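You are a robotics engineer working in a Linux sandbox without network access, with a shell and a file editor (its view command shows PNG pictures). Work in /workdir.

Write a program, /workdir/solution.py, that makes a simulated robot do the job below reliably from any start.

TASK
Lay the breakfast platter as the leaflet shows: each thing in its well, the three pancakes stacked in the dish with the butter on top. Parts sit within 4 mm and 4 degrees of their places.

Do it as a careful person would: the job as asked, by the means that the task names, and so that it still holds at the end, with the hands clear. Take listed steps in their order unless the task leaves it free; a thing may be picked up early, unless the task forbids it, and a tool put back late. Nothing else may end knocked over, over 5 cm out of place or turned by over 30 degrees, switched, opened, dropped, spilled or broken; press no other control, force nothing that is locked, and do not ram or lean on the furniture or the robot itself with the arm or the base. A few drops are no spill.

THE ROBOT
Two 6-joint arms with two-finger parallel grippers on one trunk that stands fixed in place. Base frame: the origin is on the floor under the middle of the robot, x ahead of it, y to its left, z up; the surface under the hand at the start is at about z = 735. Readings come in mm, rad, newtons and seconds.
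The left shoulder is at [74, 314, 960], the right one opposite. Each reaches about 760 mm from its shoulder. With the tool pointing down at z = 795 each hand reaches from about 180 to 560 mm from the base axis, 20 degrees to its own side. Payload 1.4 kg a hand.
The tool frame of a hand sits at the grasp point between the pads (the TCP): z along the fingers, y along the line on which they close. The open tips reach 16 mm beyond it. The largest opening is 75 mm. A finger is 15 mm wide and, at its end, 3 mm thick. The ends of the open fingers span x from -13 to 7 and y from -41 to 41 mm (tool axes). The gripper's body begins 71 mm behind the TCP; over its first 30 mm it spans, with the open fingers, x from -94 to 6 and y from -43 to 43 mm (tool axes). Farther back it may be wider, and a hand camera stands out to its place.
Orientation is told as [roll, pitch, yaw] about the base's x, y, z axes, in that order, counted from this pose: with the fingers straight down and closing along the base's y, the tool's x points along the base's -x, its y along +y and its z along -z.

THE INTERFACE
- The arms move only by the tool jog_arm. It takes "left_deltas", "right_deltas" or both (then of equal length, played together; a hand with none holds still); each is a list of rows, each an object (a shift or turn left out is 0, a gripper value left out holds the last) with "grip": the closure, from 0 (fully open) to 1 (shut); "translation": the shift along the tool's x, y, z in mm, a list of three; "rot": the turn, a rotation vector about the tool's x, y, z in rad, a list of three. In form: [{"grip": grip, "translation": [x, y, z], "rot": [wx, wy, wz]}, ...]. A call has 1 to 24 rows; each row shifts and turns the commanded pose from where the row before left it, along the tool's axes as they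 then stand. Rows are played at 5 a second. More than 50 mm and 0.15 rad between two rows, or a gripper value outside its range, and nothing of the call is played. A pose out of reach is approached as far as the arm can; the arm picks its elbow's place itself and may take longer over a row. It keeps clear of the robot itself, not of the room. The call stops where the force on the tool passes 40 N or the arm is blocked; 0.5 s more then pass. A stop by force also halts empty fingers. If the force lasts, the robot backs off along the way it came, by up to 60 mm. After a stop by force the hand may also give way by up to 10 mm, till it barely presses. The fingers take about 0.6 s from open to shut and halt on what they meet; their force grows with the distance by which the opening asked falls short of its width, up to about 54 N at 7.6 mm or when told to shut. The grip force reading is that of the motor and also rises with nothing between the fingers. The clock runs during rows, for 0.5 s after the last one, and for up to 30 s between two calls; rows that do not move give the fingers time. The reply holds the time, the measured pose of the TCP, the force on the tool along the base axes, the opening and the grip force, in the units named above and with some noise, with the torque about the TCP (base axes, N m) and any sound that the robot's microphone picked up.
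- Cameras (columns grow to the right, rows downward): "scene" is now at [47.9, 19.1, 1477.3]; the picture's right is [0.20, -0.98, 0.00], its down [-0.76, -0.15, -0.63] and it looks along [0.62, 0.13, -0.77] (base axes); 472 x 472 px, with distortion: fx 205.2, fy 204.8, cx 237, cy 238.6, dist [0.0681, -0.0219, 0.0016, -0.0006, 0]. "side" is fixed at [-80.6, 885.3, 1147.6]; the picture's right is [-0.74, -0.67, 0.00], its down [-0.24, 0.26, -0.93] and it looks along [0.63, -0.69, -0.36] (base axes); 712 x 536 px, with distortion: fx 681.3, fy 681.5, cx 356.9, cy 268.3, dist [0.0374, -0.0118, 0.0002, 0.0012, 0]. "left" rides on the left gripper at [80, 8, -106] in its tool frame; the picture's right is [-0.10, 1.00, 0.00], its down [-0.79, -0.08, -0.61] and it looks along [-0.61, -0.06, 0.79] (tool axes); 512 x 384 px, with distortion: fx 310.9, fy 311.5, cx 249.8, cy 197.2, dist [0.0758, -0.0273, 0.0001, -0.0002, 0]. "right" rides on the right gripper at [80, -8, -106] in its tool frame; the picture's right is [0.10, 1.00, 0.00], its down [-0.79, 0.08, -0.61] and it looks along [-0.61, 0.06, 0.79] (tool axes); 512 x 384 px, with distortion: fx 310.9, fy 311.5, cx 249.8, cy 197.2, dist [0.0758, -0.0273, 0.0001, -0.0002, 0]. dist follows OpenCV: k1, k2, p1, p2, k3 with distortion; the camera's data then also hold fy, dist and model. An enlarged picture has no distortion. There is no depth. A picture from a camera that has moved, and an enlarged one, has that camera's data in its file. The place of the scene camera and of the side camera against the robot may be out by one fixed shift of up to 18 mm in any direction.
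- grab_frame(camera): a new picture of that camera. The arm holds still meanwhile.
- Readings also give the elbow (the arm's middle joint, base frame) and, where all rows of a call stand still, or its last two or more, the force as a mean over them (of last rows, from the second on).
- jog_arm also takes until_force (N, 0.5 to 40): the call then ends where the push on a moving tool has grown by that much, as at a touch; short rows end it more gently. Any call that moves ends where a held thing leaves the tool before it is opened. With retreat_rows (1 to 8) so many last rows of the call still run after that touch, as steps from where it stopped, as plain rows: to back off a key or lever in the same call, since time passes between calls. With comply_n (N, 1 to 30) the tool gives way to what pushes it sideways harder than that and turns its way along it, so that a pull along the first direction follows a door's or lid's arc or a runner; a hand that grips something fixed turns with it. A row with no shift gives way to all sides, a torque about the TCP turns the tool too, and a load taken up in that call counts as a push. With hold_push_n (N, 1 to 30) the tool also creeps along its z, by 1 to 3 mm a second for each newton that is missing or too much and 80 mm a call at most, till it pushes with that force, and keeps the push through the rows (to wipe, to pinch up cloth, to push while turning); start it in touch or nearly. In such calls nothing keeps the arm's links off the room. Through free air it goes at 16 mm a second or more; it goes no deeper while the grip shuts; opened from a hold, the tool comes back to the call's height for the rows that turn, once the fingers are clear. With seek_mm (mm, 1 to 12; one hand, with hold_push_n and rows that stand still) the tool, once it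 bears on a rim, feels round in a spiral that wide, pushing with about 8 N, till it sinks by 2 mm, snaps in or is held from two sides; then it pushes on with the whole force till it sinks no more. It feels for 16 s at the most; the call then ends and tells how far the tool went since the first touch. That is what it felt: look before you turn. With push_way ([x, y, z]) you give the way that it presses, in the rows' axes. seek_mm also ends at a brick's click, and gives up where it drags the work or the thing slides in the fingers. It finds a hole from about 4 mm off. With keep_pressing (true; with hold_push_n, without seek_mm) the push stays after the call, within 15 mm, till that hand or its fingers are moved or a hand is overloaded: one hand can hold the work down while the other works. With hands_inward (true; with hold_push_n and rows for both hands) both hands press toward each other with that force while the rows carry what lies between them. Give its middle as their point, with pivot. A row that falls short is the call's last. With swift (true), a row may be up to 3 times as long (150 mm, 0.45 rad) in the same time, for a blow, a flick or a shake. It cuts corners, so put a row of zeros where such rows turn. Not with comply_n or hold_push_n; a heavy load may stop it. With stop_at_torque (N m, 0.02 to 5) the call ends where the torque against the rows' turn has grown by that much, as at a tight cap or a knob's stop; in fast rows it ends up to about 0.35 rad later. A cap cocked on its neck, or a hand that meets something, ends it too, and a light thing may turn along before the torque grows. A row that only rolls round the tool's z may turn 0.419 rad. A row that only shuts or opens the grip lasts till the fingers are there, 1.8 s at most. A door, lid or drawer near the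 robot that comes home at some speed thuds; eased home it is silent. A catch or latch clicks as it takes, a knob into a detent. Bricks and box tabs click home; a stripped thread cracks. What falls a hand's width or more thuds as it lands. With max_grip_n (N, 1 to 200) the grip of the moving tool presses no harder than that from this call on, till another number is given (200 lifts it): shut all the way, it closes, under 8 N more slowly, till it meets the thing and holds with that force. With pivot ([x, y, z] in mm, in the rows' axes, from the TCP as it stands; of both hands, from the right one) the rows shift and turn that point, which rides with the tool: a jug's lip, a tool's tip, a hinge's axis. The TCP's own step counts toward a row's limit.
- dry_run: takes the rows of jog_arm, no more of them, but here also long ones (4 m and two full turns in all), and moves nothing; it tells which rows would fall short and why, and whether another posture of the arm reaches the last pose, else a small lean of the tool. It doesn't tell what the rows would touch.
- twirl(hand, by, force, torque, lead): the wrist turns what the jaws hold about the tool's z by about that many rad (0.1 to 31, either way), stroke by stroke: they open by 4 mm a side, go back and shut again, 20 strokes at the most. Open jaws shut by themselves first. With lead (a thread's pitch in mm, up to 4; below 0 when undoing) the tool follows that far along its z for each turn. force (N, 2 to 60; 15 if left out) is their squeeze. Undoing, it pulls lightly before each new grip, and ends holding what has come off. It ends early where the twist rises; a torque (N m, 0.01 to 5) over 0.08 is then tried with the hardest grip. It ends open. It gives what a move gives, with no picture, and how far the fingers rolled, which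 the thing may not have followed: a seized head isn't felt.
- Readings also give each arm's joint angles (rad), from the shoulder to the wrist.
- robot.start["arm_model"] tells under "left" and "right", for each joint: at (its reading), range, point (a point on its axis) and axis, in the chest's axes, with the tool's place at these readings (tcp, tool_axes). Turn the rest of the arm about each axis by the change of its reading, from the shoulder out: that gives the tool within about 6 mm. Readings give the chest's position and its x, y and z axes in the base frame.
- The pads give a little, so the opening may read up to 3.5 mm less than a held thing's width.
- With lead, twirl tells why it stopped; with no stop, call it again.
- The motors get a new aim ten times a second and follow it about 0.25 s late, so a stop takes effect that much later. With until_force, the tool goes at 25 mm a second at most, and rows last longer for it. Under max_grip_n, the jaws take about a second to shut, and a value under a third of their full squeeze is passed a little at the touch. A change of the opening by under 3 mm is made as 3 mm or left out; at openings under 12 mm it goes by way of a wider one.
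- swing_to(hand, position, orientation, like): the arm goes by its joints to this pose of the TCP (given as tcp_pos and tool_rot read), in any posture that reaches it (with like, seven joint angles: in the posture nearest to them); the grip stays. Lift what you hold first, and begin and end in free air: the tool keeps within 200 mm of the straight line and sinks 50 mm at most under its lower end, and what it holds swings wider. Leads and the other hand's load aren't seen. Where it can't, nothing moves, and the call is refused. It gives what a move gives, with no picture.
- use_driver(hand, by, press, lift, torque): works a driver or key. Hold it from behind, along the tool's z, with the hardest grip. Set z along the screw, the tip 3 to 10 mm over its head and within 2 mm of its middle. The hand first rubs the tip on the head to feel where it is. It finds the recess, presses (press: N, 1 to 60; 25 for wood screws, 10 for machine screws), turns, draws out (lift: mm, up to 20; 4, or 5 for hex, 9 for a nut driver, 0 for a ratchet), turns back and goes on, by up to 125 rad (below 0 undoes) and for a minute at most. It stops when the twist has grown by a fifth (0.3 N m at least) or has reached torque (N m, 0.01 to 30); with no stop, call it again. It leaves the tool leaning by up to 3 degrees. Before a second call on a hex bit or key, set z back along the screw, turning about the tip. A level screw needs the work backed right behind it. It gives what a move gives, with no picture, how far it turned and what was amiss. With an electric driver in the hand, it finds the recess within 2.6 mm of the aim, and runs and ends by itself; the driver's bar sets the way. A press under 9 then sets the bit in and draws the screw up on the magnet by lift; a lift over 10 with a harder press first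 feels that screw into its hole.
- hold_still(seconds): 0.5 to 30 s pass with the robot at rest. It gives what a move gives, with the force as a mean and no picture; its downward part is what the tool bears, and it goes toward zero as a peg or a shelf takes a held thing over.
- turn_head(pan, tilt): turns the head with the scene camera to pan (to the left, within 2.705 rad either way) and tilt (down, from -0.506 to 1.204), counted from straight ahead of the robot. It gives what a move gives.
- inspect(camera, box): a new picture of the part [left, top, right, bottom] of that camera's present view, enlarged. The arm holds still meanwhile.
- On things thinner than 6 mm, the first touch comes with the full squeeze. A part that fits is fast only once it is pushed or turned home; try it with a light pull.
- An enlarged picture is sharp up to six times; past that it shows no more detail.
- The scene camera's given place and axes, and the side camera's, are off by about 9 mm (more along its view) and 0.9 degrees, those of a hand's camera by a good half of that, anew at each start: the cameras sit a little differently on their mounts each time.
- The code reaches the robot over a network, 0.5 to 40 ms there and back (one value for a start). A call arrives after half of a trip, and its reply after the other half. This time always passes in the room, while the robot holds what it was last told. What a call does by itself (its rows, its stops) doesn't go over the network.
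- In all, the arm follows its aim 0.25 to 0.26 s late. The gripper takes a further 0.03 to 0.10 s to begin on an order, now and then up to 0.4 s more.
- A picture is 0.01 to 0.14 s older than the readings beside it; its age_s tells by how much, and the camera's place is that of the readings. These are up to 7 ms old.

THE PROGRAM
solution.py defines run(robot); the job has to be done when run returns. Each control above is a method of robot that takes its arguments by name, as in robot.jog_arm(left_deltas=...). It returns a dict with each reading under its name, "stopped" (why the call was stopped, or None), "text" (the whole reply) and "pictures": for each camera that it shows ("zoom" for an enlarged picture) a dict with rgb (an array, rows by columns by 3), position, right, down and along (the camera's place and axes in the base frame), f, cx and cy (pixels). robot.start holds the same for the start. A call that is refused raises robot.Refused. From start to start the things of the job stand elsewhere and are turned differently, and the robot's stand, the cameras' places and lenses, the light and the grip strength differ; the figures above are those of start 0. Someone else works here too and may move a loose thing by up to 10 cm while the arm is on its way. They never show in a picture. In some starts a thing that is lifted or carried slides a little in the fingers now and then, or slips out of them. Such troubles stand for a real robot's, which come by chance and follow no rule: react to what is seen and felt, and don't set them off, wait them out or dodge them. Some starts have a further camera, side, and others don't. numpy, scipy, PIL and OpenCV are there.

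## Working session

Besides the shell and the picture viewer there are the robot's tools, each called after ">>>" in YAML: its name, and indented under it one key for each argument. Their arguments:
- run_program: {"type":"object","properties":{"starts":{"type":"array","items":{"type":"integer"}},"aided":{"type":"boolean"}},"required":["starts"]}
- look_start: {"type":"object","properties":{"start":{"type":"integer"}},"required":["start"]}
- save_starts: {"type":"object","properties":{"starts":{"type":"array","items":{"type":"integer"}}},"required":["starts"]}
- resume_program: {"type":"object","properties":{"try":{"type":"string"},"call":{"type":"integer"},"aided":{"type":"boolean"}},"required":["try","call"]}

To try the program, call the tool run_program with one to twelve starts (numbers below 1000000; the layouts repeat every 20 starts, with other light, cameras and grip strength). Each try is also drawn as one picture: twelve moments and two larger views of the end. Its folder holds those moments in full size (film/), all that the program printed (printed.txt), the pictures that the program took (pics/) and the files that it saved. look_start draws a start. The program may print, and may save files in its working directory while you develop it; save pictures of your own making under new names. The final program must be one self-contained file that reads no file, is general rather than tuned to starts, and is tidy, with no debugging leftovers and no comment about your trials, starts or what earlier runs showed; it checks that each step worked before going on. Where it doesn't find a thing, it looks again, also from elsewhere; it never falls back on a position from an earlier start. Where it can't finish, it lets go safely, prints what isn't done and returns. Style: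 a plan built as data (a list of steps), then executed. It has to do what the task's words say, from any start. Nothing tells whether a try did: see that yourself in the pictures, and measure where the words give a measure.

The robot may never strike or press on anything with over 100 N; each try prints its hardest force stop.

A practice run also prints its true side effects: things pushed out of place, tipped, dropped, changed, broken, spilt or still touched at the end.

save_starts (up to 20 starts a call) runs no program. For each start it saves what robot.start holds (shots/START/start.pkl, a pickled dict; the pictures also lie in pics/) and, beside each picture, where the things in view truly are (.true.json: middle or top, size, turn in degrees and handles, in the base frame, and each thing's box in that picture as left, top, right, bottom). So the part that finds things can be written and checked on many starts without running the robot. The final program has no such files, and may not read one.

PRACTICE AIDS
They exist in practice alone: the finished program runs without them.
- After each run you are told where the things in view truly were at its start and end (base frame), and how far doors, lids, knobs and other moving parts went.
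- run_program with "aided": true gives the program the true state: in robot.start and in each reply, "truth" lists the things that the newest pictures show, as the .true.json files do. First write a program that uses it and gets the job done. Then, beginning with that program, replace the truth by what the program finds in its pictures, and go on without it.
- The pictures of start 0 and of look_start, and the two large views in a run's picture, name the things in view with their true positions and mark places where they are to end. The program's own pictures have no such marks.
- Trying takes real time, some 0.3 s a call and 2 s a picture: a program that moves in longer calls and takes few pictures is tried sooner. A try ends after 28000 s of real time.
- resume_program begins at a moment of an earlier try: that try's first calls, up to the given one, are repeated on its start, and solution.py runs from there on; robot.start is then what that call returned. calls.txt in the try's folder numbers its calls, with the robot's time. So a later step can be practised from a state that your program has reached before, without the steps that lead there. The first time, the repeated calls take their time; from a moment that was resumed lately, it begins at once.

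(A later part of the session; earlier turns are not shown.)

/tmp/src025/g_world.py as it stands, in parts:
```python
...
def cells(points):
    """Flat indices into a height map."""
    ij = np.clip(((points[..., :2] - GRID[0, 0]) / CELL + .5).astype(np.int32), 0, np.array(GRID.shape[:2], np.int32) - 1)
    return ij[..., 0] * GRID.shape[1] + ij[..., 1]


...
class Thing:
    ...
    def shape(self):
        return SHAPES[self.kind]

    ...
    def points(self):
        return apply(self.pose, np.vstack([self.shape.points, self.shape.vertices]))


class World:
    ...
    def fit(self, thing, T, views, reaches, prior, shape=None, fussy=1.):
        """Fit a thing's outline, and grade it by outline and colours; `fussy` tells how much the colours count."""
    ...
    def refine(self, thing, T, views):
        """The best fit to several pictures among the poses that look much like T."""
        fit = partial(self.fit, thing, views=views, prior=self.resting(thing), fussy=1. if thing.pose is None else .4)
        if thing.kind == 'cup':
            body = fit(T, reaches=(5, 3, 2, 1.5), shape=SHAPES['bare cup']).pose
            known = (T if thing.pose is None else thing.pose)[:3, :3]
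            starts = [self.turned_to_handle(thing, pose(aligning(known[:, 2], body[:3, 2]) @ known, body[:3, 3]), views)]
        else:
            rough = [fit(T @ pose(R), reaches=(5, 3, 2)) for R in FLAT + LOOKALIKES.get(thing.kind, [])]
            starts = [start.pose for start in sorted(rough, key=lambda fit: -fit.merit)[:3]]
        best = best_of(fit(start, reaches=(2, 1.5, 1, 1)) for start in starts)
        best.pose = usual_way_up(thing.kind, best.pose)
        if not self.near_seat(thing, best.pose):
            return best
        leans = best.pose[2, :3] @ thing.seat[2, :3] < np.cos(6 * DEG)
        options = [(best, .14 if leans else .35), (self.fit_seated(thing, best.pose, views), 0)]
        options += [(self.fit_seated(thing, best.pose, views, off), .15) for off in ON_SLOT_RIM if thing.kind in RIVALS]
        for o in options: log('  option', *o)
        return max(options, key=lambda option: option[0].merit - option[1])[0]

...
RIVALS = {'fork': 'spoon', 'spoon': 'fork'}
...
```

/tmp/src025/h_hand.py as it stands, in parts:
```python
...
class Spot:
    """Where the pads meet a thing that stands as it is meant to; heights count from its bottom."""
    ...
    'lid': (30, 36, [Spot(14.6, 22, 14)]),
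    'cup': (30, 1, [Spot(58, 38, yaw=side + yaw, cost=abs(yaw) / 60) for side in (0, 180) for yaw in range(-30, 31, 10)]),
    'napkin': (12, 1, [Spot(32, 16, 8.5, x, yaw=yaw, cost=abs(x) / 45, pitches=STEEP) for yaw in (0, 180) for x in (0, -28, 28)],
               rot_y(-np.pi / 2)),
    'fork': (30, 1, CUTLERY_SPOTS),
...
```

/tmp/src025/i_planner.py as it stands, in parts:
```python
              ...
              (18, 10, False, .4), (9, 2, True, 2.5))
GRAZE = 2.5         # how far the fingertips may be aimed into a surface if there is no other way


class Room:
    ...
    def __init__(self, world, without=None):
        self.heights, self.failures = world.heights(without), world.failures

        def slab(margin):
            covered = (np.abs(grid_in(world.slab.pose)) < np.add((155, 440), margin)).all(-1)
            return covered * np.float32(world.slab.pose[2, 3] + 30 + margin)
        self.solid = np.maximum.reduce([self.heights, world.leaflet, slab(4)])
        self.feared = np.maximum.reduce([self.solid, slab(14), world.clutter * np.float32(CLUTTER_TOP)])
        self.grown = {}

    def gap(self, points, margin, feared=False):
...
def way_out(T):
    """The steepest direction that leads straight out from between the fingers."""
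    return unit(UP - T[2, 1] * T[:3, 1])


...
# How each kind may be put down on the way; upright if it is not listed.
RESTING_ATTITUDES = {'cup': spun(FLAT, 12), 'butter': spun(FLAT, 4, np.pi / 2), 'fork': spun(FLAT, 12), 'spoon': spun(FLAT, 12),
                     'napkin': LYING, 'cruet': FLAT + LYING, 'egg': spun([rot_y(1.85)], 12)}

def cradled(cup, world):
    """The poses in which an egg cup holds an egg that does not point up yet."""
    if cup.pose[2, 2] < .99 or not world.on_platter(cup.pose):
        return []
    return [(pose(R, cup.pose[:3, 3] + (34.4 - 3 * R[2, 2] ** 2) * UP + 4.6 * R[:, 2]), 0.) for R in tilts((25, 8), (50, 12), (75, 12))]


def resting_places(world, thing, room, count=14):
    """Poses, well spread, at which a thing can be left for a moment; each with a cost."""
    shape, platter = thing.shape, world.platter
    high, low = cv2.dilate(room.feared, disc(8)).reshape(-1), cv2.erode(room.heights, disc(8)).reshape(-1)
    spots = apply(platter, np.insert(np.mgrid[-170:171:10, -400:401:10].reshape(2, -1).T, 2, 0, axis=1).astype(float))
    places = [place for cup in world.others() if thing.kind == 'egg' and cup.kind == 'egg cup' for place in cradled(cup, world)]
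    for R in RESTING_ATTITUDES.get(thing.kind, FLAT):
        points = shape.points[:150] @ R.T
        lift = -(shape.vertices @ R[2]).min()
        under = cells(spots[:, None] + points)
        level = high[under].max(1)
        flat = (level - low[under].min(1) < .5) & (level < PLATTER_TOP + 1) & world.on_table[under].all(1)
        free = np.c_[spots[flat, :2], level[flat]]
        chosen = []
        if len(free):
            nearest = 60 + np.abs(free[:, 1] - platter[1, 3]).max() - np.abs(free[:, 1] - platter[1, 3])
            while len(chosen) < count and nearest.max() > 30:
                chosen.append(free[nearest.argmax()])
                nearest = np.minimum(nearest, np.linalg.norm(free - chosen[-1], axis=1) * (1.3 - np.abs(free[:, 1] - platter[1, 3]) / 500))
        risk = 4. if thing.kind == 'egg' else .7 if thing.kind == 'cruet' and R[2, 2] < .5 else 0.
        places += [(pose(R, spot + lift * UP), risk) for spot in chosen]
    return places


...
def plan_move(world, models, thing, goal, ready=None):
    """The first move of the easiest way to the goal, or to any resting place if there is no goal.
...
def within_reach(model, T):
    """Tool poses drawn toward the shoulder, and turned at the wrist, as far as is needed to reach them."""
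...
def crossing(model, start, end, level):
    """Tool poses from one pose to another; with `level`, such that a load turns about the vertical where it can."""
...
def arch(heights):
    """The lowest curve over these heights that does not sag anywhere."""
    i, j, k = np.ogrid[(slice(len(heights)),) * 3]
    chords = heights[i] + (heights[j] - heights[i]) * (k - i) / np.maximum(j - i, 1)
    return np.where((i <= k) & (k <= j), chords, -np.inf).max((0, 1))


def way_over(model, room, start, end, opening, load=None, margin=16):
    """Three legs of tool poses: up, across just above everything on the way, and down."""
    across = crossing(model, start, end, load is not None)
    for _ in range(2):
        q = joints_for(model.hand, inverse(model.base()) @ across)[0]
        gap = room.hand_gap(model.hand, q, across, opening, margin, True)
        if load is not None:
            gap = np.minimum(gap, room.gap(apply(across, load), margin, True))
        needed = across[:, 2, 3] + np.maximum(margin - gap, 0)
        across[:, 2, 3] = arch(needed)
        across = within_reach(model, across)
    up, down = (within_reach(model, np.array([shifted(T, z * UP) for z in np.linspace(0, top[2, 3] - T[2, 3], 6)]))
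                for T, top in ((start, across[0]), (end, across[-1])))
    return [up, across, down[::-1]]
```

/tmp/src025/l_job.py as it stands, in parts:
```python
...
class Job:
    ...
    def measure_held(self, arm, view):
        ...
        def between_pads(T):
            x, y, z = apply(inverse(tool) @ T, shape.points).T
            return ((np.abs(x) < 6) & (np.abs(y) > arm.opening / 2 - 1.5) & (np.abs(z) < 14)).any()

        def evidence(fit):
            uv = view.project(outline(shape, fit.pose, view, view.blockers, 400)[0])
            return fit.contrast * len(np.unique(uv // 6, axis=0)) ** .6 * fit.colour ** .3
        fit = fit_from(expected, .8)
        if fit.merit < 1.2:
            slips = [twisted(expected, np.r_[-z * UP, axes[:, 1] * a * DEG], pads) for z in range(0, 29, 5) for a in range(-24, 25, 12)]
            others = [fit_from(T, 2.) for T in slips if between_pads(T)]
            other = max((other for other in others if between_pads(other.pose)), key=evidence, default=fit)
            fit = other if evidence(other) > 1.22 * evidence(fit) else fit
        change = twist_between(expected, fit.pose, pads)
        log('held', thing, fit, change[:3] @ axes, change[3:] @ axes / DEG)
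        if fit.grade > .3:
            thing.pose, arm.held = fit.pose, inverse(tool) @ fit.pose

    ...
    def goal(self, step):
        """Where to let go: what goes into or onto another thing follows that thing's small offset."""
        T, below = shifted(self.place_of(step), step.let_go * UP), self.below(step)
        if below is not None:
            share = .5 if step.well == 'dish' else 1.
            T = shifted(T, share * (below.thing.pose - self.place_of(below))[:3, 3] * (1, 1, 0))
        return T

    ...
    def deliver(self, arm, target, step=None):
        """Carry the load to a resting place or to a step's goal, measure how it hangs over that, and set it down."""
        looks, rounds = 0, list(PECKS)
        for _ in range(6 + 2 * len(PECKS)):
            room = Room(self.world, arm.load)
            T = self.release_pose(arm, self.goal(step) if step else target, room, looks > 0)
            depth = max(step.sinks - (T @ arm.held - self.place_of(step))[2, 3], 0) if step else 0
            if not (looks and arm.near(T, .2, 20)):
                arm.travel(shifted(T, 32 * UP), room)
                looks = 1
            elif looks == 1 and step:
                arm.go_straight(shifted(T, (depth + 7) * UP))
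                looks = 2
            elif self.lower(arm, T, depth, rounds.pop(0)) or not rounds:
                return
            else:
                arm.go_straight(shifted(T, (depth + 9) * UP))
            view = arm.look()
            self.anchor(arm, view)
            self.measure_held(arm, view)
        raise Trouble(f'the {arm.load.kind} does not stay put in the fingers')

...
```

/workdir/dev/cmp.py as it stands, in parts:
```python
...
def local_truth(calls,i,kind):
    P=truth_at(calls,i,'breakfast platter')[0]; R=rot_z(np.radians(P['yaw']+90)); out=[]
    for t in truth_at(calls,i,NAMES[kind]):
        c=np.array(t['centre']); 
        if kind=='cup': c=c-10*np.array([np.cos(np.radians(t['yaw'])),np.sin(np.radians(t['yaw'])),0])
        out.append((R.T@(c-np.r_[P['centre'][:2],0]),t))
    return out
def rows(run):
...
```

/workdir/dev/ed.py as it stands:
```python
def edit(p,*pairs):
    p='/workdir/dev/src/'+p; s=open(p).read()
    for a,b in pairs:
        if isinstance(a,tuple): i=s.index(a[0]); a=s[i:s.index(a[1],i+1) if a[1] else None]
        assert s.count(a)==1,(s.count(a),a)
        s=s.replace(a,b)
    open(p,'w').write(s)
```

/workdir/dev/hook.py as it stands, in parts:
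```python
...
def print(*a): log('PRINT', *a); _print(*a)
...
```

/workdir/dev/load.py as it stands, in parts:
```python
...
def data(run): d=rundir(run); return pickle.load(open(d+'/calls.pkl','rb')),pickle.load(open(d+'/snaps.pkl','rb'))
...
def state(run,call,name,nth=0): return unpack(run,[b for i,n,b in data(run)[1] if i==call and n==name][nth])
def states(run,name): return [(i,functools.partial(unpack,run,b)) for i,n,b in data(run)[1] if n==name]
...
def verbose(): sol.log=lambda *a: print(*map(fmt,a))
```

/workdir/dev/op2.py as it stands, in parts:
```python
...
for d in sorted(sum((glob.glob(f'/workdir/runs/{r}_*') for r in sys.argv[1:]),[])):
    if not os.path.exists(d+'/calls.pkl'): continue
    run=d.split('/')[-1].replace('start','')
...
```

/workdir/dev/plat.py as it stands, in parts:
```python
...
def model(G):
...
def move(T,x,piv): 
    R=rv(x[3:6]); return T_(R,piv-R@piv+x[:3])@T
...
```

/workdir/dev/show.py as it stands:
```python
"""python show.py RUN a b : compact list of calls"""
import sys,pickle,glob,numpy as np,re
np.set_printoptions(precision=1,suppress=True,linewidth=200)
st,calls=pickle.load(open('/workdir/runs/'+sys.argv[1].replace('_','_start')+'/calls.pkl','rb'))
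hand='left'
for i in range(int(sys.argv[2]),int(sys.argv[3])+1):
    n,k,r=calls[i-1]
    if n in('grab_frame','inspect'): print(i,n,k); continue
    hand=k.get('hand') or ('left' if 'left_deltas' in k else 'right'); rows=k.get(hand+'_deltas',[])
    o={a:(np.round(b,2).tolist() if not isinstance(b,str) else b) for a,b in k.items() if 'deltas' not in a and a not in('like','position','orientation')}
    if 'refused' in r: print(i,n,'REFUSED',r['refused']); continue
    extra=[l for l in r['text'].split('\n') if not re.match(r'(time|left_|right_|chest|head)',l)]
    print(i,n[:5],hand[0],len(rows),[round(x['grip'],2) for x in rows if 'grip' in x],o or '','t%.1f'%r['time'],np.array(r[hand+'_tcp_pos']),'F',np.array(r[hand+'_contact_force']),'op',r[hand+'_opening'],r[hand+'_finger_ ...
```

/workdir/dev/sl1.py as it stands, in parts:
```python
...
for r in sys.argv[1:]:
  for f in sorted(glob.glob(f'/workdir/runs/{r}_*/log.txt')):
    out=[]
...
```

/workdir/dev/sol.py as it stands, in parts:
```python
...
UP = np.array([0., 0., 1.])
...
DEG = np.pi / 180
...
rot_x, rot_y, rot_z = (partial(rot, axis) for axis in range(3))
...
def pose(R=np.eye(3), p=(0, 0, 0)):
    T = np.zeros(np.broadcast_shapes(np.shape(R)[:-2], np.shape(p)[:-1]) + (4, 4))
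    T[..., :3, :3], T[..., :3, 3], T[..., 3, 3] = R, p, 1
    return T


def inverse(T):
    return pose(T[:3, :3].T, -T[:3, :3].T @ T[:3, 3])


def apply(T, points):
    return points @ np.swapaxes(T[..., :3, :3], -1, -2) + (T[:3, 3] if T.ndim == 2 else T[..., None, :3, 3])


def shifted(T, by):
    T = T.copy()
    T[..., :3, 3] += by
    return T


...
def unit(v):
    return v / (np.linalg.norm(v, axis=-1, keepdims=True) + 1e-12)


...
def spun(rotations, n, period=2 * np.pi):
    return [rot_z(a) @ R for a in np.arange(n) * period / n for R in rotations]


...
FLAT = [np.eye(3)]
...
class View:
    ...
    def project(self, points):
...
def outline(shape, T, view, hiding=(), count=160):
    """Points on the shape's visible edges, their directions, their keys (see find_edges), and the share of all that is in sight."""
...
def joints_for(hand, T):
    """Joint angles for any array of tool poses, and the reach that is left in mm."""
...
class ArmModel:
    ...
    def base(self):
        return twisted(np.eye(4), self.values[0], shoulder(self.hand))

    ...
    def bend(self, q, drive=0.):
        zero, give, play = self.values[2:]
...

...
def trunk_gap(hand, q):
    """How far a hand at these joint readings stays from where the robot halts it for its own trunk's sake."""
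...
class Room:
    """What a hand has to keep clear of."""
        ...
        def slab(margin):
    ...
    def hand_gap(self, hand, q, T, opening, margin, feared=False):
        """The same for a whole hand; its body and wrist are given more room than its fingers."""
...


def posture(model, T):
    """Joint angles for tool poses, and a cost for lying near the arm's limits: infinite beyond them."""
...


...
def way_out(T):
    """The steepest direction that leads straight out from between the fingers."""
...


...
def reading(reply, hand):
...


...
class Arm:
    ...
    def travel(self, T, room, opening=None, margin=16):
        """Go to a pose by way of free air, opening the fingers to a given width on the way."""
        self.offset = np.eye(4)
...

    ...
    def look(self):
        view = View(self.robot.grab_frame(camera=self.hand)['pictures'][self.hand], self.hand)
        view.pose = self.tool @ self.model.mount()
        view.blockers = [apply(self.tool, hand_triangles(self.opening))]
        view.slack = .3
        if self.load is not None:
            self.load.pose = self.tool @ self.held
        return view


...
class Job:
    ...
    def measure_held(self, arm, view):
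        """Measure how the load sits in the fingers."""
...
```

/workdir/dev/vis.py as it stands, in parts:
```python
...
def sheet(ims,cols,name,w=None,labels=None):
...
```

View /workdir/pics/b7.png

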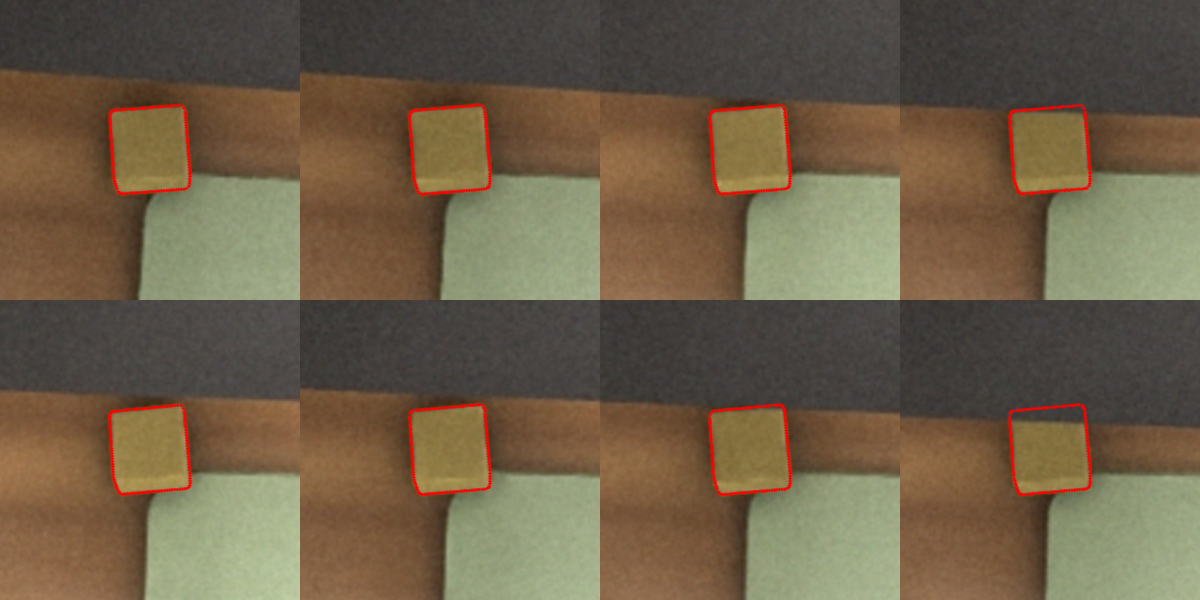

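```bash
cd /workdir/dev; python - <<'E'
from load import *
import re
(st,calls),_=data('025_7')
for i in (186,189,191,194,196,200,203,205,280,281,283,284,285):
    n,k,r=calls[i-1]
    if 'text' not in r or n=='grab_frame': continue
    T=reading(r,'left'); q=joints_for('left',T)[0]
    t=[l for l in r['text'].split('\n') if 'reach' in l]
    print(i,T[:3,3].round(),'z',T[:3,2],'x',T[:3,0],'gap %.0f'%trunk_gap('left',q),(t[0][t[0].index('out of'):][:200] if t else ''))
for c in (188,282):
    job,(thing,move)=state('025_7',c,'pick'); T=thing.pose@move.grasp; arm=job.arms['left']; room=Room(job.world,thing)
    print(c,'slab',job.world.slab.pose[:3,3],'base',arm.model.base()[:3,3],'x',T[:3,0])
    for h in range(0,130,15):
        A=shifted(T,h*way_out(T)); q=posture(arm.model,A)[0]; B=shifted(T,-h*T[:3,2]); qb=posture(arm.model,B)[0]
        print(h,'vertical: trunk %.0f hand %.0f'%(trunk_gap('left',q-arm.model.bend(q)),room.hand_gap('left',q,A,44,2)),' axial: trunk %.0f hand %.0f'%(trunk_gap('left',qb-arm.model.bend(qb)),room.hand_gap('left',qb,B,44,2)))
E
```

```text
186 [181. 282. 872.] z [-0.48  0.01 -0.88] x [-0.87 -0.16  0.47] gap 11 out of reach, approached as far as the arm can: row 10 (row 10: the arm would meet the robot's body; short by 7.0 mm and 0.0 rad)
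189 [184. 282. 870.] z [-0.47  0.01 -0.88] x [-0.87 -0.16  0.46] gap 13 out of reach, approached as far as the arm can: row 2 (row 2: the arm would meet the robot's body; short by 8.0 mm and 0.0 rad)
191 [179. 282. 850.] z [-0.48  0.01 -0.88] x [-0.87 -0.16  0.47] gap 8 out of reach, approached as far as the arm can: row 1 (row 1: the arm would meet the robot's body; short by 14.0 mm and 0.0 rad)
194 [183. 281. 847.] z [-0.46  0.01 -0.89] x [-0.87 -0.16  0.46] gap 12 out of reach, approached as far as the arm can: row 1 (row 1: the arm would meet the robot's body; short by 5.0 mm and 0.017 rad)
196 [181. 282. 825.] z [-0.47  0.01 -0.88] x [-0.87 -0.16  0.46] gap 10 out of reach, approached as far as the arm can: row 2 (row 2: the arm would meet the robot's body; short by 29.0 mm and 0.017 rad)
200 [180. 281. 874.] z [-0.48 -0.01 -0.88] x [-0.87 -0.14  0.48] gap 11 out of reach, approached as far as the arm can: row 7 (row 7: the arm would meet the robot's body; short by 8.0 mm and 0.0 rad)
203 [182. 281. 872.] z [-0.47 -0.01 -0.88] x [-0.87 -0.13  0.47] gap 12 out of reach, approached as far as the arm can: row 2 (row 2: the arm would meet the robot's body; short by 8.0 mm and 0.0 rad)
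205 [180. 281. 860.] z [-0.48 -0.01 -0.88] x [-0.87 -0.14  0.47] gap 9 out of reach, approached as far as the arm can: row 1 (row 1: the arm would meet the robot's body; short by 22.0 mm and 0.017 rad)
280 [172. 286. 865.] z [-0.44 -0.03 -0.9 ] x [-0.89 -0.1   0.44] gap 1 out of reach, approached as far as the arm can: row 7 (row 7: the arm would meet the robot's body; short by 20.0 mm and 0.0 rad)
281 [176. 286. 861.] z [-0.43 -0.03 -0.9 ] x [-0.9  -0.1   0.43] gap 5 
283 [180. 287. 777.] z [-0.39 -0.04 -0.92] x [-0.92 -0.09  0.39] gap 4 
284 [183. 287. 779.] z [-0.37 -0.04 -0.93] x [-0.92 -0.09  0.38] gap 4 
285 [183. 286. 760.] z [-0.38 -0.05 -0.92] x [-0.92 -0.09  0.39] gap 4 
188 slab [-14.   -17.03 834.13] base [  6.27 -15.38  -2.93] x [-0.89 -0.17  0.43]
0 vertical: trunk 7 hand 5  axial: trunk 7 hand 5
15 vertical: trunk 17 hand 20  axial: trunk 21 hand 19
30 vertical: trunk 15 hand 35  axial: trunk 28 hand 27
45 vertical: trunk 12 hand 50  axial: trunk 31 hand 41
60 vertical: trunk 12 hand 65  axial: trunk 38 hand 54
75 vertical: trunk 12 hand 80  axial: trunk 44 hand 68
90 vertical: trunk 13 hand 95  axial: trunk 51 hand 81
105 vertical: trunk 13 hand 110  axial: trunk 58 hand 95
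120 vertical: trunk 18 hand 125  axial: trunk 65 hand 108
282 slab [-14.   -17.03 834.13] base [  6.27 -15.38  -2.93] x [-0.92 -0.13  0.36]
0 vertical: trunk 2 hand 2  axial: trunk 2 hand 2
15 vertical: trunk 5 hand 17  axial: trunk 11 hand 16
30 vertical: trunk 5 hand 32  axial: trunk 16 hand 24
45 vertical: trunk 6 hand 47  axial: trunk 22 hand 38
60 vertical: trunk 6 hand 62  axial: trunk 27 hand 52
75 vertical: trunk 6 hand 77  axial: trunk 33 hand 66
90 vertical: trunk 6 hand 92  axial: trunk 38 hand 80
105 vertical: trunk 8 hand 107  axial: trunk 44 hand 94
120 vertical: trunk 13 hand 122  axial: trunk 52 hand 108
```

```bash
cd /workdir/dev; grep -E "^\[(49[5-9]|50[0-9]|51[0-9]|52[0-9]|53[0-9]|54[0-6])\]" ../runs/025_start4/log.txt | grep -v -E "confirm|anchor|settle" | cut -c1-150; python show.py 025_4 504 510 | sed 's/right joints allow[^]]*]//' | cut -c1-330; grep -E "^\[(46[5-9]|47[0-9]|48[0-7])\]" ../runs/025_start8/log.txt | grep -v -E "confirm|anchor|option" | cut -c1-150;python show.py 025_8 464 476 | sed 's/[a-z]* joints allow[^]]*]//' | cut -c1-200
```

```text
[504] pick spoon right 16.42 False tilt 8.40 open 37.20 miss [-0.7  0.3 -0.5] opening 19.20 30.40
[507] PRINT spoon: the right arm stopped: stopped in row 15 (right hand): the arm was blocked; the commanded pose is now the measured one
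[508] PRINT spoon: the right arm stopped: it touched something
[514] measure spoon p[ 285.9 -336.9  756.9] z[-0.12 -0.99  0.  ] g1.00 m1.00 s0.47
[514] PRINT spoon: no way to move the spoon
[518] measure spoon p[ 284.3 -336.7  750.3] z[-0.  0.  1.] g0.95 m0.95 s1.00
[520] measure spoon p[ 286.3 -336.3  750.1] z[0.   0.01 1.  ] g0.87 m0.94,0.81 s1.00,1.00
[529]   option p[335.2  57.9 830.9] z[ 0. -0.  1.] g0.83 m0.83 s1.00 0.35
[529]   option p[335.2  57.9 830.4] z[ 0. -0.  1.] g0.83 m0.83 s1.00 0
[529] measure butter p[335.2  57.9 830.4] z[ 0. -0.  1.] g0.83 m0.83 s1.00
[532]   option p[335.1  58.  830.8] z[-0. -0.  1.] g0.84 m0.83,0.85 s1.00,1.00 0.35
[532]   option p[335.   57.8 830.6] z[ 0. -0.  1.] g0.83 m0.83,0.84 s1.00,1.00 0
[532] measure butter p[335.   57.8 830.6] z[ 0. -0.  1.] g0.83 m0.83,0.84 s1.00,1.00
[536] measure spoon p[ 285.4 -336.5  749.7] z[0.01 0.01 1.  ] g0.90 m0.94,0.82,0.95 s1.00,1.00,0.76
[546] pick spoon right 7.82 True tilt 7.78 open 26.90 miss [-0.8 -0.1 -0. ] opening 4.80 32.10
504 jog_a r 1 []  t1158.4 [ 215.  -333.6  767.7] F [-0.3 -1.1  0.6] op 19.2 30.4 
505 jog_a r 9 []  t1160.9 [ 213.8 -333.8  792.3] F [-0.1 -1.3  0.9] op 19.2 30.7 
506 jog_a r 24 []  t1166.9 [ 201.4 -325.4  915.8] F [-2.1  0.6 -2.2] op 19.2 30.7 
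507 jog_a r 24 []  t1170.6 [ 221.  -328.8  915.6] F [ 1.5 -0.6  0.2] op 22.5 23.8  the right upper arm leant on something, up to 31 N stops so far: 1 stopped in row 15 (right hand): the arm was blocked; the commanded pose is now the measured one
508 jog_a r 7 []  t1172.7 [ 223.8 -330.3  932.5] F [ 1.4 -1.  -1.9] op 21.9 26.3  the right upper arm leant on something, up to 14 N stops so far: 1
509 jog_a r 9 []  t1175.4 [ 221.2 -332.1  894. ] F [ 2.6 -1.7 -0.2] op 21.0 27.5  the right upper arm leant on something, up to 14 N stops so far: 1
510 jog_a r 2 [0.53]  t1176.9 [ 221.2 -332.   894. ] F [ 2.9 -0.1  0. ] op 35.1 0.0  stops so far: 1
[465] settle 1 False -0.96
[476] settle 10 False 7.89
[476] PRINT napkin: the fingers did not get down around the napkin
[480] measure napkin p[ 377.5 -150.5  760.2] z[ 1.   -0.05 -0.01] g0.84 m0.78,0.88,0.86 s1.00,0.90,0.84
[483] settle 2 False -1.42
[485] settle 1 False 0.76
[487] pick napkin left 3.43 True tilt 31.54 open 54.00 miss [-0.7  0.1  0.8] opening 31.60 15.70
464 jog_a l 8 [0.28]  t965.3 [ 371.  -154.4  792.4] F [-2.   4.5  0.3] op 55.6 0.1 
465 jog_a l 5 []  t967.1 [ 372.3 -156.3  793.2] F [ 0.8 -2.2 -1. ] op 55.6 0.1 
466 jog_a l 6 []  t968.9 [ 372.6 -157.1  775.7] F [-1.6  3.3 -1.1] op 55.6 0.1 
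467 jog_a l 5 []  t970.4 [ 372.3 -157.1  775.3] F [-0.5  0.1  0. ] op 55.6 0.1 
468 jog_a l 5 []  t971.9 [ 369.6 -155.2  766.3] F [-1.2  1.4  0.2] op 55.6 0.0 
469 jog_a l 5 []  t973.6 [ 370.2 -156.7  766.6] F [ 2.4 -3.9 -0.3] op 55.6 0.0 
470 jog_a l 5 []  t975.2 [ 373.4 -158.4  775.9] F [ 0.7 -1.4 -0.1] op 55.6 0.0 
471 jog_a l 5 []  t976.7 [ 372.  -157.1  769.5] F [-2.   2.9 -0.9] op 55.6 0.0 
472 jog_a l 5 []  t978.3 [ 373.2 -159.2  775. ] F [ 0.5 -3.4 -0.4] op 55.6 0.1 
473 jog_a l 5 []  t979.8 [ 373.2 -159.1  774.6] F [-3.1  6.  -0.9] op 55.6 0.0 
474 jog_a l 5 []  t981.3 [ 374.3 -159.3  774.5] F [-1.1 -0.2  0.5] op 55.6 0.2 
475 jog_a l 5 []  t982.9 [ 372.3 -158.1  773.5] F [-0.1  0.6  0.7] op 55.6 0.0 
476 jog_a l 5 []  t984.5 [ 370.6 -155.5  764.2] F [-2.1  1.5  1.6] op 55.6 0.0 
```

```bash
cd /workdir/dev; cat > sp5.py <<'E'
"""cutlery: grasp, held errors, final errors vs truth"""
from cmp import *
import os
for d in sorted(sum((glob.glob(f'/workdir/runs/{r}_*') for r in sys.argv[1:]),[])):
    if not os.path.exists(d+'/calls.pkl'): continue
    run=d.split('/')[-1].replace('start','')
    R=[r for r in rows(run) if r[2] in('fork','spoon')]
    picks=[]
    for i,get in states(run,'pick'):
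        if not any(abs(r[0]-i)<1 for r in R): continue
        job,(thing,move)=get()
        if thing.kind in('fork','spoon') and move.final: picks.append((i,thing.kind,move))
    calls=data(run)[0][1]
    for i,k,m in picks:
        g=m.grasp; H=[r for r in R if r[0]>i and r[2]==k]; out=[]
        for r in H:
            if r[1].startswith('held'): out.append('h%d e%s tilt%.0f/%d'%(r[0],r[3].round(1),r[4],r[5]))
            else:
                c,t=local_truth(calls,r[0],k)[0]; out.append('-> true %s t%d'%((c-(-28,93 if k=='fork' else -88,753)).round(1),t['tilt'])); break
        print(run,k,m.hand[0],'x%.0f'%g[0,3],'cam%+d'%np.sign(g[0,0]),'p%.0f'%np.degrees(np.arcsin(g[0,2])),' '.join(out[-3:]))
E
python sp5.py 025 2>&1 | sed 's/  */ /g' | cut -c1-190 | head -n 50
```

```text
025_0 spoon r x-72 cam-1 p36 h544 e[ 1.8 -0.5 0.3] tilt1/1 h546 e[ 2.2 -0.1 -0.2] tilt1/1 -> true [-1. -1. 0.] t0
025_0 fork l x-50 cam-1 p36 h580 e[ 0.7 0.1 -1. ] tilt0/1 h594 e[ 0.5 -0.7 -0.8] tilt0/0 -> true [-2. 1. 0.] t0
025_10 spoon r x2 cam-1 p8 h477 e[ 0.8 0.2 -0.1] tilt1/0 h479 e[ 1.1 0.1 -0.8] tilt1/1 -> true [-2. -1. 0.] t0
025_10 fork r x-9 cam-1 p-8 h501 e[-1.3 0.5 -1.3] tilt1/1 h503 e[-0.3 -0.6 0.5] tilt0/0 -> true [-1. -1. 0.] t0
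025_11 spoon r x-71 cam-1 p28 h613 e[0.8 0.1 0.8] tilt1/1 h615 e[ 0.7 0.1 -0.1] tilt0/0 -> true [-1.1 -1. 0. ] t0
025_11 fork l x-72 cam-1 p36 h641 e[ 0.3 0.2 -0.4] tilt1/1 h643 e[ 0.9 0.2 -1.3] tilt0/0 -> true [-0.7 1.1 0. ] t0
025_12 spoon r x18 cam-1 p8 h488 e[-0.8 -0.8 1.9] tilt8/1 h490 e[-1.7 -0.5 1.6] tilt1/8 -> true [6. 2. 0.] t0
025_12 spoon r x18 cam-1 p8 h528 e[-2.3 -0.8 3.7] tilt10/0 h530 e[ 3.4 -0.1 -1.8] tilt20/9 -> true [6. 1. 0.] t0
025_12 spoon l x15 cam-1 p20 h557 e[-1.6 -0.2 0.2] tilt1/1 h559 e[-0.6 0.7 1.3] tilt2/1 -> true [2. 0. 2.] t15
025_12 spoon l x15 cam-1 p21 h591 e[0.4 0.2 2.1] tilt1/1 h593 e[-0.3 1. 3.6] tilt1/2 -> true [1. 0. 2.] t15
025_12 spoon l x16 cam-1 p17 h615 e[-1.4 0.6 1. ] tilt1/1 h617 e[-2.7 0.9 1.4] tilt2/0 -> true [2. 1. 0.] t0
025_12 fork r x-9 cam-1 p-4 h645 e[-0.6 0.3 -1.2] tilt1/0 h647 e[ 0.6 -0.1 -0.5] tilt1/0 -> true [-2. -1. 0.] t0
025_14 spoon r x18 cam-1 p8 h450 e[ 0.4 -0.2 -0.4] tilt1/0 h452 e[ 3.2 0.1 -2.6] tilt10/1 -> true [-4. 0. 0.] t4
025_14 spoon l x16 cam-1 p16 h479 e[-2.3 -0. 1.7] tilt10/4 h481 e[-2.4 0.3 1.5] tilt1/6 -> true [3. 0. 0.] t0
025_14 fork r x2 cam-1 p12 h521 e[-0.5 0.4 -0.1] tilt1/1 h523 e[-0.5 0.1 0.8] tilt1/0 -> true [ 0. -1. 0.] t0
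025_19 spoon r x18 cam-1 p8 h586 e[-0.5 0.5 -0.8] tilt2/1 h588 e[-0.3 1.1 -1.2] tilt1/2 -> true [-0.4 -1.5 0. ] t0
025_19 fork r x-12 cam-1 p16 h620 e[ 0.7 0. -0.9] tilt0/0 h658 e[ 1. 0.8 -0.6] tilt3/4 -> true [ 0.4 -1.5 0. ] t0
025_4 spoon r x18 cam-1 p8 h549 e[-1.4 0.2 1.9] tilt3/2 h551 e[-1.9 -1.2 1.2] tilt1/3 -> true [2. 1. 0.] t0
025_4 fork r x-13 cam+1 p20 h605 e[-4.4 -0. 0.9] tilt1/3 h607 e[-4.5 -0.6 1. ] tilt1/3 -> true [ 4. -1. 0.] t0
025_4 fork l x-66 cam-1 p-4 h632 e[-0.4 -0.4 0.1] tilt0/0 h634 e[ 0.1 -0.5 0.1] tilt1/0 -> true [-2. 1. 0.] t0
025_6 spoon r x-72 cam-1 p36 h584 e[0.3 0.5 0.1] tilt1/1 h586 e[ 1.1 -0.9 0.1] tilt1/0 -> true [-2. -1. 0.] t0
025_6 fork l x-68 cam-1 p4 h632 e[ 1.4 0.4 -0.8] tilt1/0 h634 e[ 1.6 0.4 -0.9] tilt0/1 -> true [-2. 0. 0.] t0
025_7 spoon r x2 cam-1 p8 h580 e[-0.7 0.4 0.8] tilt1/2 h582 e[ 0.1 -0.7 0.8] tilt0/1 -> true [-1. -1. 0.] t0
025_7 fork r x-28 cam+1 p20 h627 e[-2.2 0.7 0.4] tilt2/2 h629 e[-0.4 0.3 0.2] tilt1/0 -> true [ 0. -1. 0.] t0
025_8 spoon r x-72 cam-1 p36 h535 e[ 3.1 0.8 -1.3] tilt1/0 h544 e[ 3.9 0.6 -1.2] tilt1/0 -> true [-4. 0. 0.] t4
025_8 spoon l x-72 cam-1 p36 h572 e[-4.9 0.8 1.4] tilt0/1 h579 e[-4.5 0.4 0.4] tilt1/1 -> true [4. 1. 0.] t0
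025_8 spoon l x-72 cam-1 p36 h608 e[ 1.2 -0.4 -0.2] tilt2/2 h610 e[ 2.1 -0.2 -0.7] tilt1/1 -> true [-2. 1. 0.] t0
025_8 fork l x-69 cam-1 p12 h660 e[ 0.9 -0.1 -0.8] tilt1/0 h662 e[ 1.1 -0.5 -1.6] tilt0/0 -> true [-2. 1. 0.] t3
025_8 fork l x-67 cam-1 p-0 h689 e[-2.4 0.6 -0.1] tilt1/4 h691 e[-2.1 0. 0.1] tilt1/3 -> true [0. 1. 0.] t0
```

```bash
cd /workdir/dev; cat > he2.py <<'E'
from cmp import *
verbose()
ims=[]
for run,c in (('025_12',488),('025_12',528),('025_14',452),('025_14',479),('025_4',605),('025_8',535),('025_8',572),('025_12',617)):
    job,(arm,view)=state(run,c,'measure_held'); th=arm.load; exp=th.pose.copy()
    calls=data(run)[0][1]; P=job.world.platter; tr,t=local_truth(calls,c,th.kind)[0]
    loc=lambda T:(P[:3,:3].T@(T[:3,3]-np.r_[P[:2,3],0])-tr).round(1)
    f=job.world.fit; fits=[]
    def spy(*a,**k): r=f(*a,**k); fits.append(r); return r
    job.world.fit=spy
    job.measure_held(arm,view)
    print(run,c,'expected',loc(exp),'first',loc(fits[0].pose),'tilt %.0f merit %.2f'%(np.degrees(np.arccos(fits[0].pose[2,2])),fits[0].merit),'n',len(fits),'final',loc(th.pose),'true tilt',t['tilt'])
    im=view.rgb.astype(np.uint8).copy()
    for T,col in ((exp,(0,255,0)),(th.pose,(255,0,0))):
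        for p in view.project(outline(th.shape,T,view,view.blockers,200)[0]): cv2.circle(im,(int(p[0]),int(p[1])),1,col,-1)
    ims.append(im[:280,110:400])
vis.sheet(ims,4,'he2',w=390)
E
python he2.py | grep -v ^held | cut -c1-200
```

```text
025_12 488 expected [-0.1 -0.6 -0.6] first [ 0.2 -0.7  0.5] tilt 2 merit 1.07 n 9 final [-0.8 -0.8  1.9] true tilt 1
025_12 528 expected [-0.8 -0.5  1. ] first [-0.7 -0.3  1.6] tilt 2 merit 1.05 n 7 final [-2.3 -0.8  3.7] true tilt 0
025_14 452 expected [ 0.7  0.3 -0.3] first [ 0.7  0.2 -0.1] tilt 0 merit 0.45 n 9 final [ 3.1  0.1 -2.6] true tilt 1
025_14 479 expected [-2.3 -0.4 -1.7] first [-1.  -0.5 -0.4] tilt 3 merit 0.83 n 8 final [-2.2  0.   1.7] true tilt 4
025_4 605 expected [-4.3  0.   1. ] first [-4.4 -0.   0.9] tilt 1 merit 1.21 n 1 final [-4.4 -0.   0.9] true tilt 3
025_8 535 expected [ 3.1  1.  -0.8] first [ 3.1  0.8 -1.3] tilt 0 merit 1.18 n 11 final [ 3.1  0.8 -1.3] true tilt 0
025_8 572 expected [-5.   0.9  1.4] first [-4.9  0.8  1.4] tilt 0 merit 1.06 n 11 final [-4.9  0.8  1.4] true tilt 1
025_12 617 expected [-1.7  0.4  0.7] first [-2.6  0.9  1.4] tilt 2 merit 1.31 n 1 final [-2.6  0.9  1.4] true tilt 0
```

View /workdir/pics/he2.png

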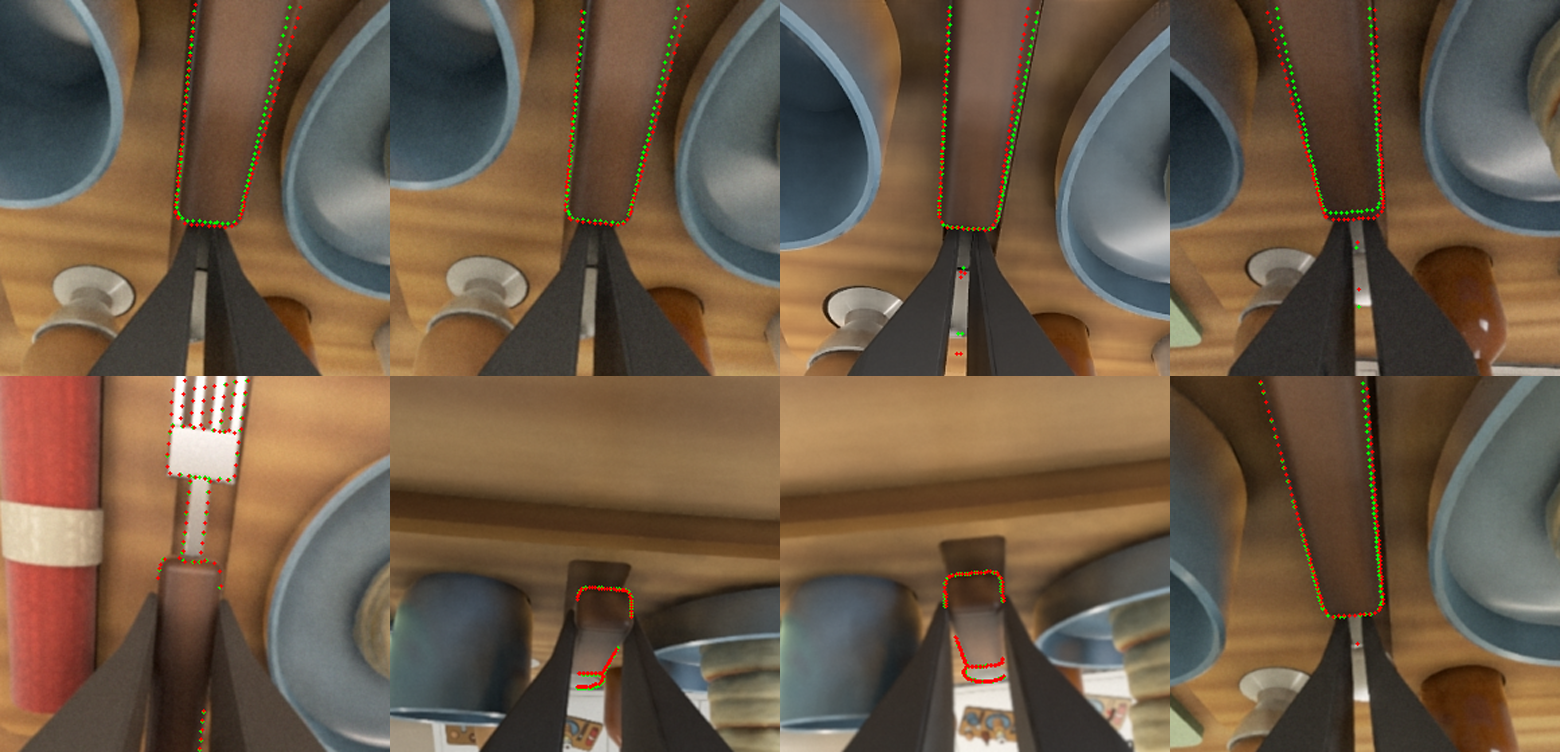

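```bash
cd /workdir/dev; python - <<'E'
from ed import edit
edit('i_planner.py',
("GRAZE = 2.5         # how far the fingertips may be aimed into a surface if there is no other way\n",
 "GRAZE = 2.5         # how far the fingertips may be aimed into a surface if there is no other way\nSLIDE = 30.         # how far a load may slide down in the fingers unnoticed\n"),
("        self.grown = {}\n","        self.front, self.grown = world.slab.pose[0, 3] + 155, {}\n"),
('''    """The steepest direction that leads straight out from between the fingers."""
    return unit(UP - T[2, 1] * T[:3, 1])''',
'''    """A direction that leads straight out from between the fingers: upward, and close to the robot also away from it."""
    way = np.array([np.clip((235 - T[0, 3]) / 100, 0, .45), 0, 1])
    return unit(way - (way @ T[:3, 1]) * T[:3, 1])'''),
(("def way_over(",None),'''def way_over(model, room, start, end, opening, load=None, margin=16):
    """Three legs of tool poses: up, across just above everything on the way, and down. A load stays in front of the robot."""
    across = crossing(model, start, end, load is not None)
    if load is not None:
        across[:, 0, 3] += arch(np.maximum(room.front + margin - apply(across, load)[..., 0].min(1), 0))
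    for _ in range(2):
        q = joints_for(model.hand, inverse(model.base()) @ across)[0]
        gap = room.hand_gap(model.hand, q, across, opening, margin, True)
        if load is not None:
            gap = np.minimum(gap, room.gap(apply(across, load), margin, True) - SLIDE)
        across[:, 2, 3] = arch(across[:, 2, 3] + np.maximum(margin - gap, 0))
        across = within_reach(model, across)
    up, down = (within_reach(model, np.array([shifted(T, share * (top - T)[:3, 3]) for share in np.linspace(0, 1, 6)]))
                for T, top in ((start, across[0]), (end, across[-1])))
    return [up, across, down[::-1]]
'''),
("RESTING_ATTITUDES = {'cup': spun(FLAT, 12), 'butter'","RESTING_ATTITUDES = {'cup': spun(FLAT, 12) + spun([rot_y(-np.pi / 2) @ rot_z(a * DEG) for a in (-124, 0, 124)], 6),\n                     'butter'"),
("risk = 4. if thing.kind == 'egg' else .7 if thing.kind == 'cruet' and R[2, 2] < .5 else 0.","risk = RISK_OF_ROLLING.get(thing.kind, 0.) * (R[2, 2] < .5)"),
("\n\ndef cradled(","RISK_OF_ROLLING = {'egg': 4., 'cruet': .7, 'cup': 12.}      # the cost of putting a thing down on its side\n\n\ndef cradled("),
)
edit('h_hand.py',
("for side in (0, 180) for yaw in range(-30, 31, 10)]),","for side in (0, 180) for yaw in range(-30, 31, 10)]\n            + [Spot(58, 38, yaw=side + yaw, cost=5, pitches=pitches)        # for when it has fallen and rests on its handle\n               for side, pitches in ((0, range(-119, -27, 7)), (180, range(28, 120, 7))) for yaw in (-56, 56)]),"))
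edit('g_world.py',("(best, .14 if leans else .35)","(best, .14 if leans or len(views) > 1 else .35)"))
edit('l_job.py',("        if fit.merit < 1.2:\n","        if fit.merit < 1.2 and thing.kind not in RIVALS:\n"),
("arm.travel(shifted(T, 32 * UP), room)","arm.travel(shifted(T, (SLIDE + 8) * UP), room)"))
E
sed -n '/^LYING/,/^def cradled/p' src/i_planner.py; bash build.sh hook.py snap.py; cat > cu3.py <<'E'
"""plans for fallen things"""
from load import *
import time
rng=np.random.default_rng(0); kind=sys.argv[1]
for run in sys.argv[2:]:
    i,get=[(i,g) for i,g in states(run,'pick') if g()[1][0].kind==kind][0]
    job,(thing,move)=get(); w=job.world; step=[s for s in job.steps if s.thing is thing][0]; start=thing.pose[:3,3].copy(); goal=job.goal(step); out=[]
    room=Room(w,thing); n=0
    while n<8:
        s=rng.uniform(.2,1); p=start*(1-s)+s*goal[:3,3]+rng.normal(0,45,3)
        R=rot_z(rng.uniform(0,6.3))@rot_y(-np.pi/2)@rot_z(rng.choice([-124,124])*DEG)
        pts=thing.shape.points@R.T+p; h=room.solid.reshape(-1)[cells(pts)]
        if h.max()>751: continue
        thing.pose=pose(R,p+UP*(h-pts[:,2]).max()); n+=1; t=time.time()
        try: m=plan_move(w,job.models,thing,goal); out.append('%s%.0f%s(%.0fs)'%(m.hand[0],m.cost,'F' if m.final else 'U' if m.target[2,2]>.9 else 'L',time.time()-t))
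        except Hopeless: out.append('NONE%s'%p[:2].round())
    print(run,' '.join(out),flush=True)
E
timeout 550 python cu3.py cup 025_0 025_4 025_10 025_11
```

```text
LYING = spun([rot_y(np.pi / 2)], 12)
# How each kind may be put down on the way; upright if it is not listed.
RESTING_ATTITUDES = {'cup': spun(FLAT, 12) + spun([rot_y(-np.pi / 2) @ rot_z(a * DEG) for a in (-124, 0, 124)], 6),
                     'butter': spun(FLAT, 4, np.pi / 2), 'fork': spun(FLAT, 12), 'spoon': spun(FLAT, 12),
                     'napkin': LYING, 'cruet': FLAT + LYING, 'egg': spun([rot_y(1.85)], 12)}
RISK_OF_ROLLING = {'egg': 4., 'cruet': .7, 'cup': 12.}      # the cost of putting a thing down on its side


def cradled(cup, world):
025_0 l18U(3s) l16U(3s) r9F(3s) l10U(3s) r9F(3s) r9F(3s) r9F(3s) r34L(3s)
025_4 l13U(4s) l30L(4s) r31L(4s) l30L(4s) r12U(3s) r12U(3s) r13U(3s) l12U(3s)
025_10 r30L(4s) r12U(4s) r30L(4s) r30L(4s) r30L(4s) r11U(4s) r30L(4s) r13U(4s)
025_11 r9F(3s) l31L(3s) r10U(3s) l29L(3s) r9F(3s) l39L(3s) l11U(3s) l30L(3s)
```

```bash
cd /workdir/dev; for k in "egg cup" pot cruet; do echo $k; timeout 180 python cu3.py "$k" 025_0 025_10; done; cat src/k_plan.py
```

```text
egg cup
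025_0 l7F(1s) l8F(1s) l22F(1s) l39U(1s) l9F(1s) l29U(1s) NONE[452. 250.] l22F(1s)
025_10 r7U(1s) l23F(1s) NONE[449. 118.] r6F(1s) l7F(1s) r7U(1s) NONE[435. 112.] NONE[414. 124.]
pot
025_0 r16U(1s) l8F(1s) l7F(1s) NONE[610. 124.] NONE[542. -74.] l19U(1s) r8U(1s) NONE[ 532. -123.]
025_10 l13F(1s) l5F(0s) r8U(1s) l12U(1s) r9U(1s) NONE[ 378. -228.] NONE[465. -17.] NONE[480. -84.]
cruet
025_0 l15F(3s) l9F(3s) r8U(3s) l8F(3s) r8U(3s) l11L(3s) r8U(3s) r17L(3s)
025_10 l6F(3s) r8L(3s) r8U(3s) l8L(3s) l5F(0s) r9L(3s) r11L(3s) r9L(3s)


# ---------------------------------------------------------------- the plan

@dataclass(eq=False)
class Step:
    """Put a thing of this kind over the middle of a well or slot."""
    kind: str
    well: str
    height: float = 0.          # of its bottom above the well's floor
    sinks: float = 0.           # how far it goes into a close fit
    let_go: float = 0.          # how far above its place it is let go; below zero, it is pressed home
    attitude: np.ndarray = field(default_factory=lambda: np.eye(3))
    thing: Thing = None
    leeway: float = 2.4         # mm and degrees; it grows with each try

    @property
    def seat(self):
        """The thing's place in the platter's frame."""
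        x, y = {**ROUND_WELLS, **SLOTS}[self.well][:2]
        return pose(self.attitude, (x, y, self.height - WELL_DEPTH - (SHAPES[self.kind].vertices @ self.attitude[2]).min()))


PLAN = [
    Step('dish', 'dish', sinks=WELL_DEPTH, let_go=-.5),
    Step('pancake', 'dish', 6),
    Step('pancake', 'dish', 30),
    Step('pancake', 'dish', 54),
    Step('butter', 'dish', 77.7),
    Step('egg cup', 'egg cup', sinks=WELL_DEPTH, let_go=-.5),
    Step('cruet', 'cruet', sinks=WELL_DEPTH, let_go=-.5),
    Step('pot', 'pot', sinks=WELL_DEPTH, let_go=-.5),
    Step('egg', 'egg cup', 28.2, let_go=-1.5),
    Step('lid', 'pot', 33.8, sinks=6, let_go=-.5),
    Step('cup', 'cup', sinks=WELL_DEPTH, let_go=-.5, attitude=rot_z(-np.pi / 2)),
    Step('napkin', 'napkin', sinks=WELL_DEPTH, attitude=rot_y(np.pi / 2)),
    Step('spoon', 'spoon', sinks=WELL_DEPTH, let_go=1),
    Step('fork', 'fork', sinks=WELL_DEPTH, let_go=1),
]
```

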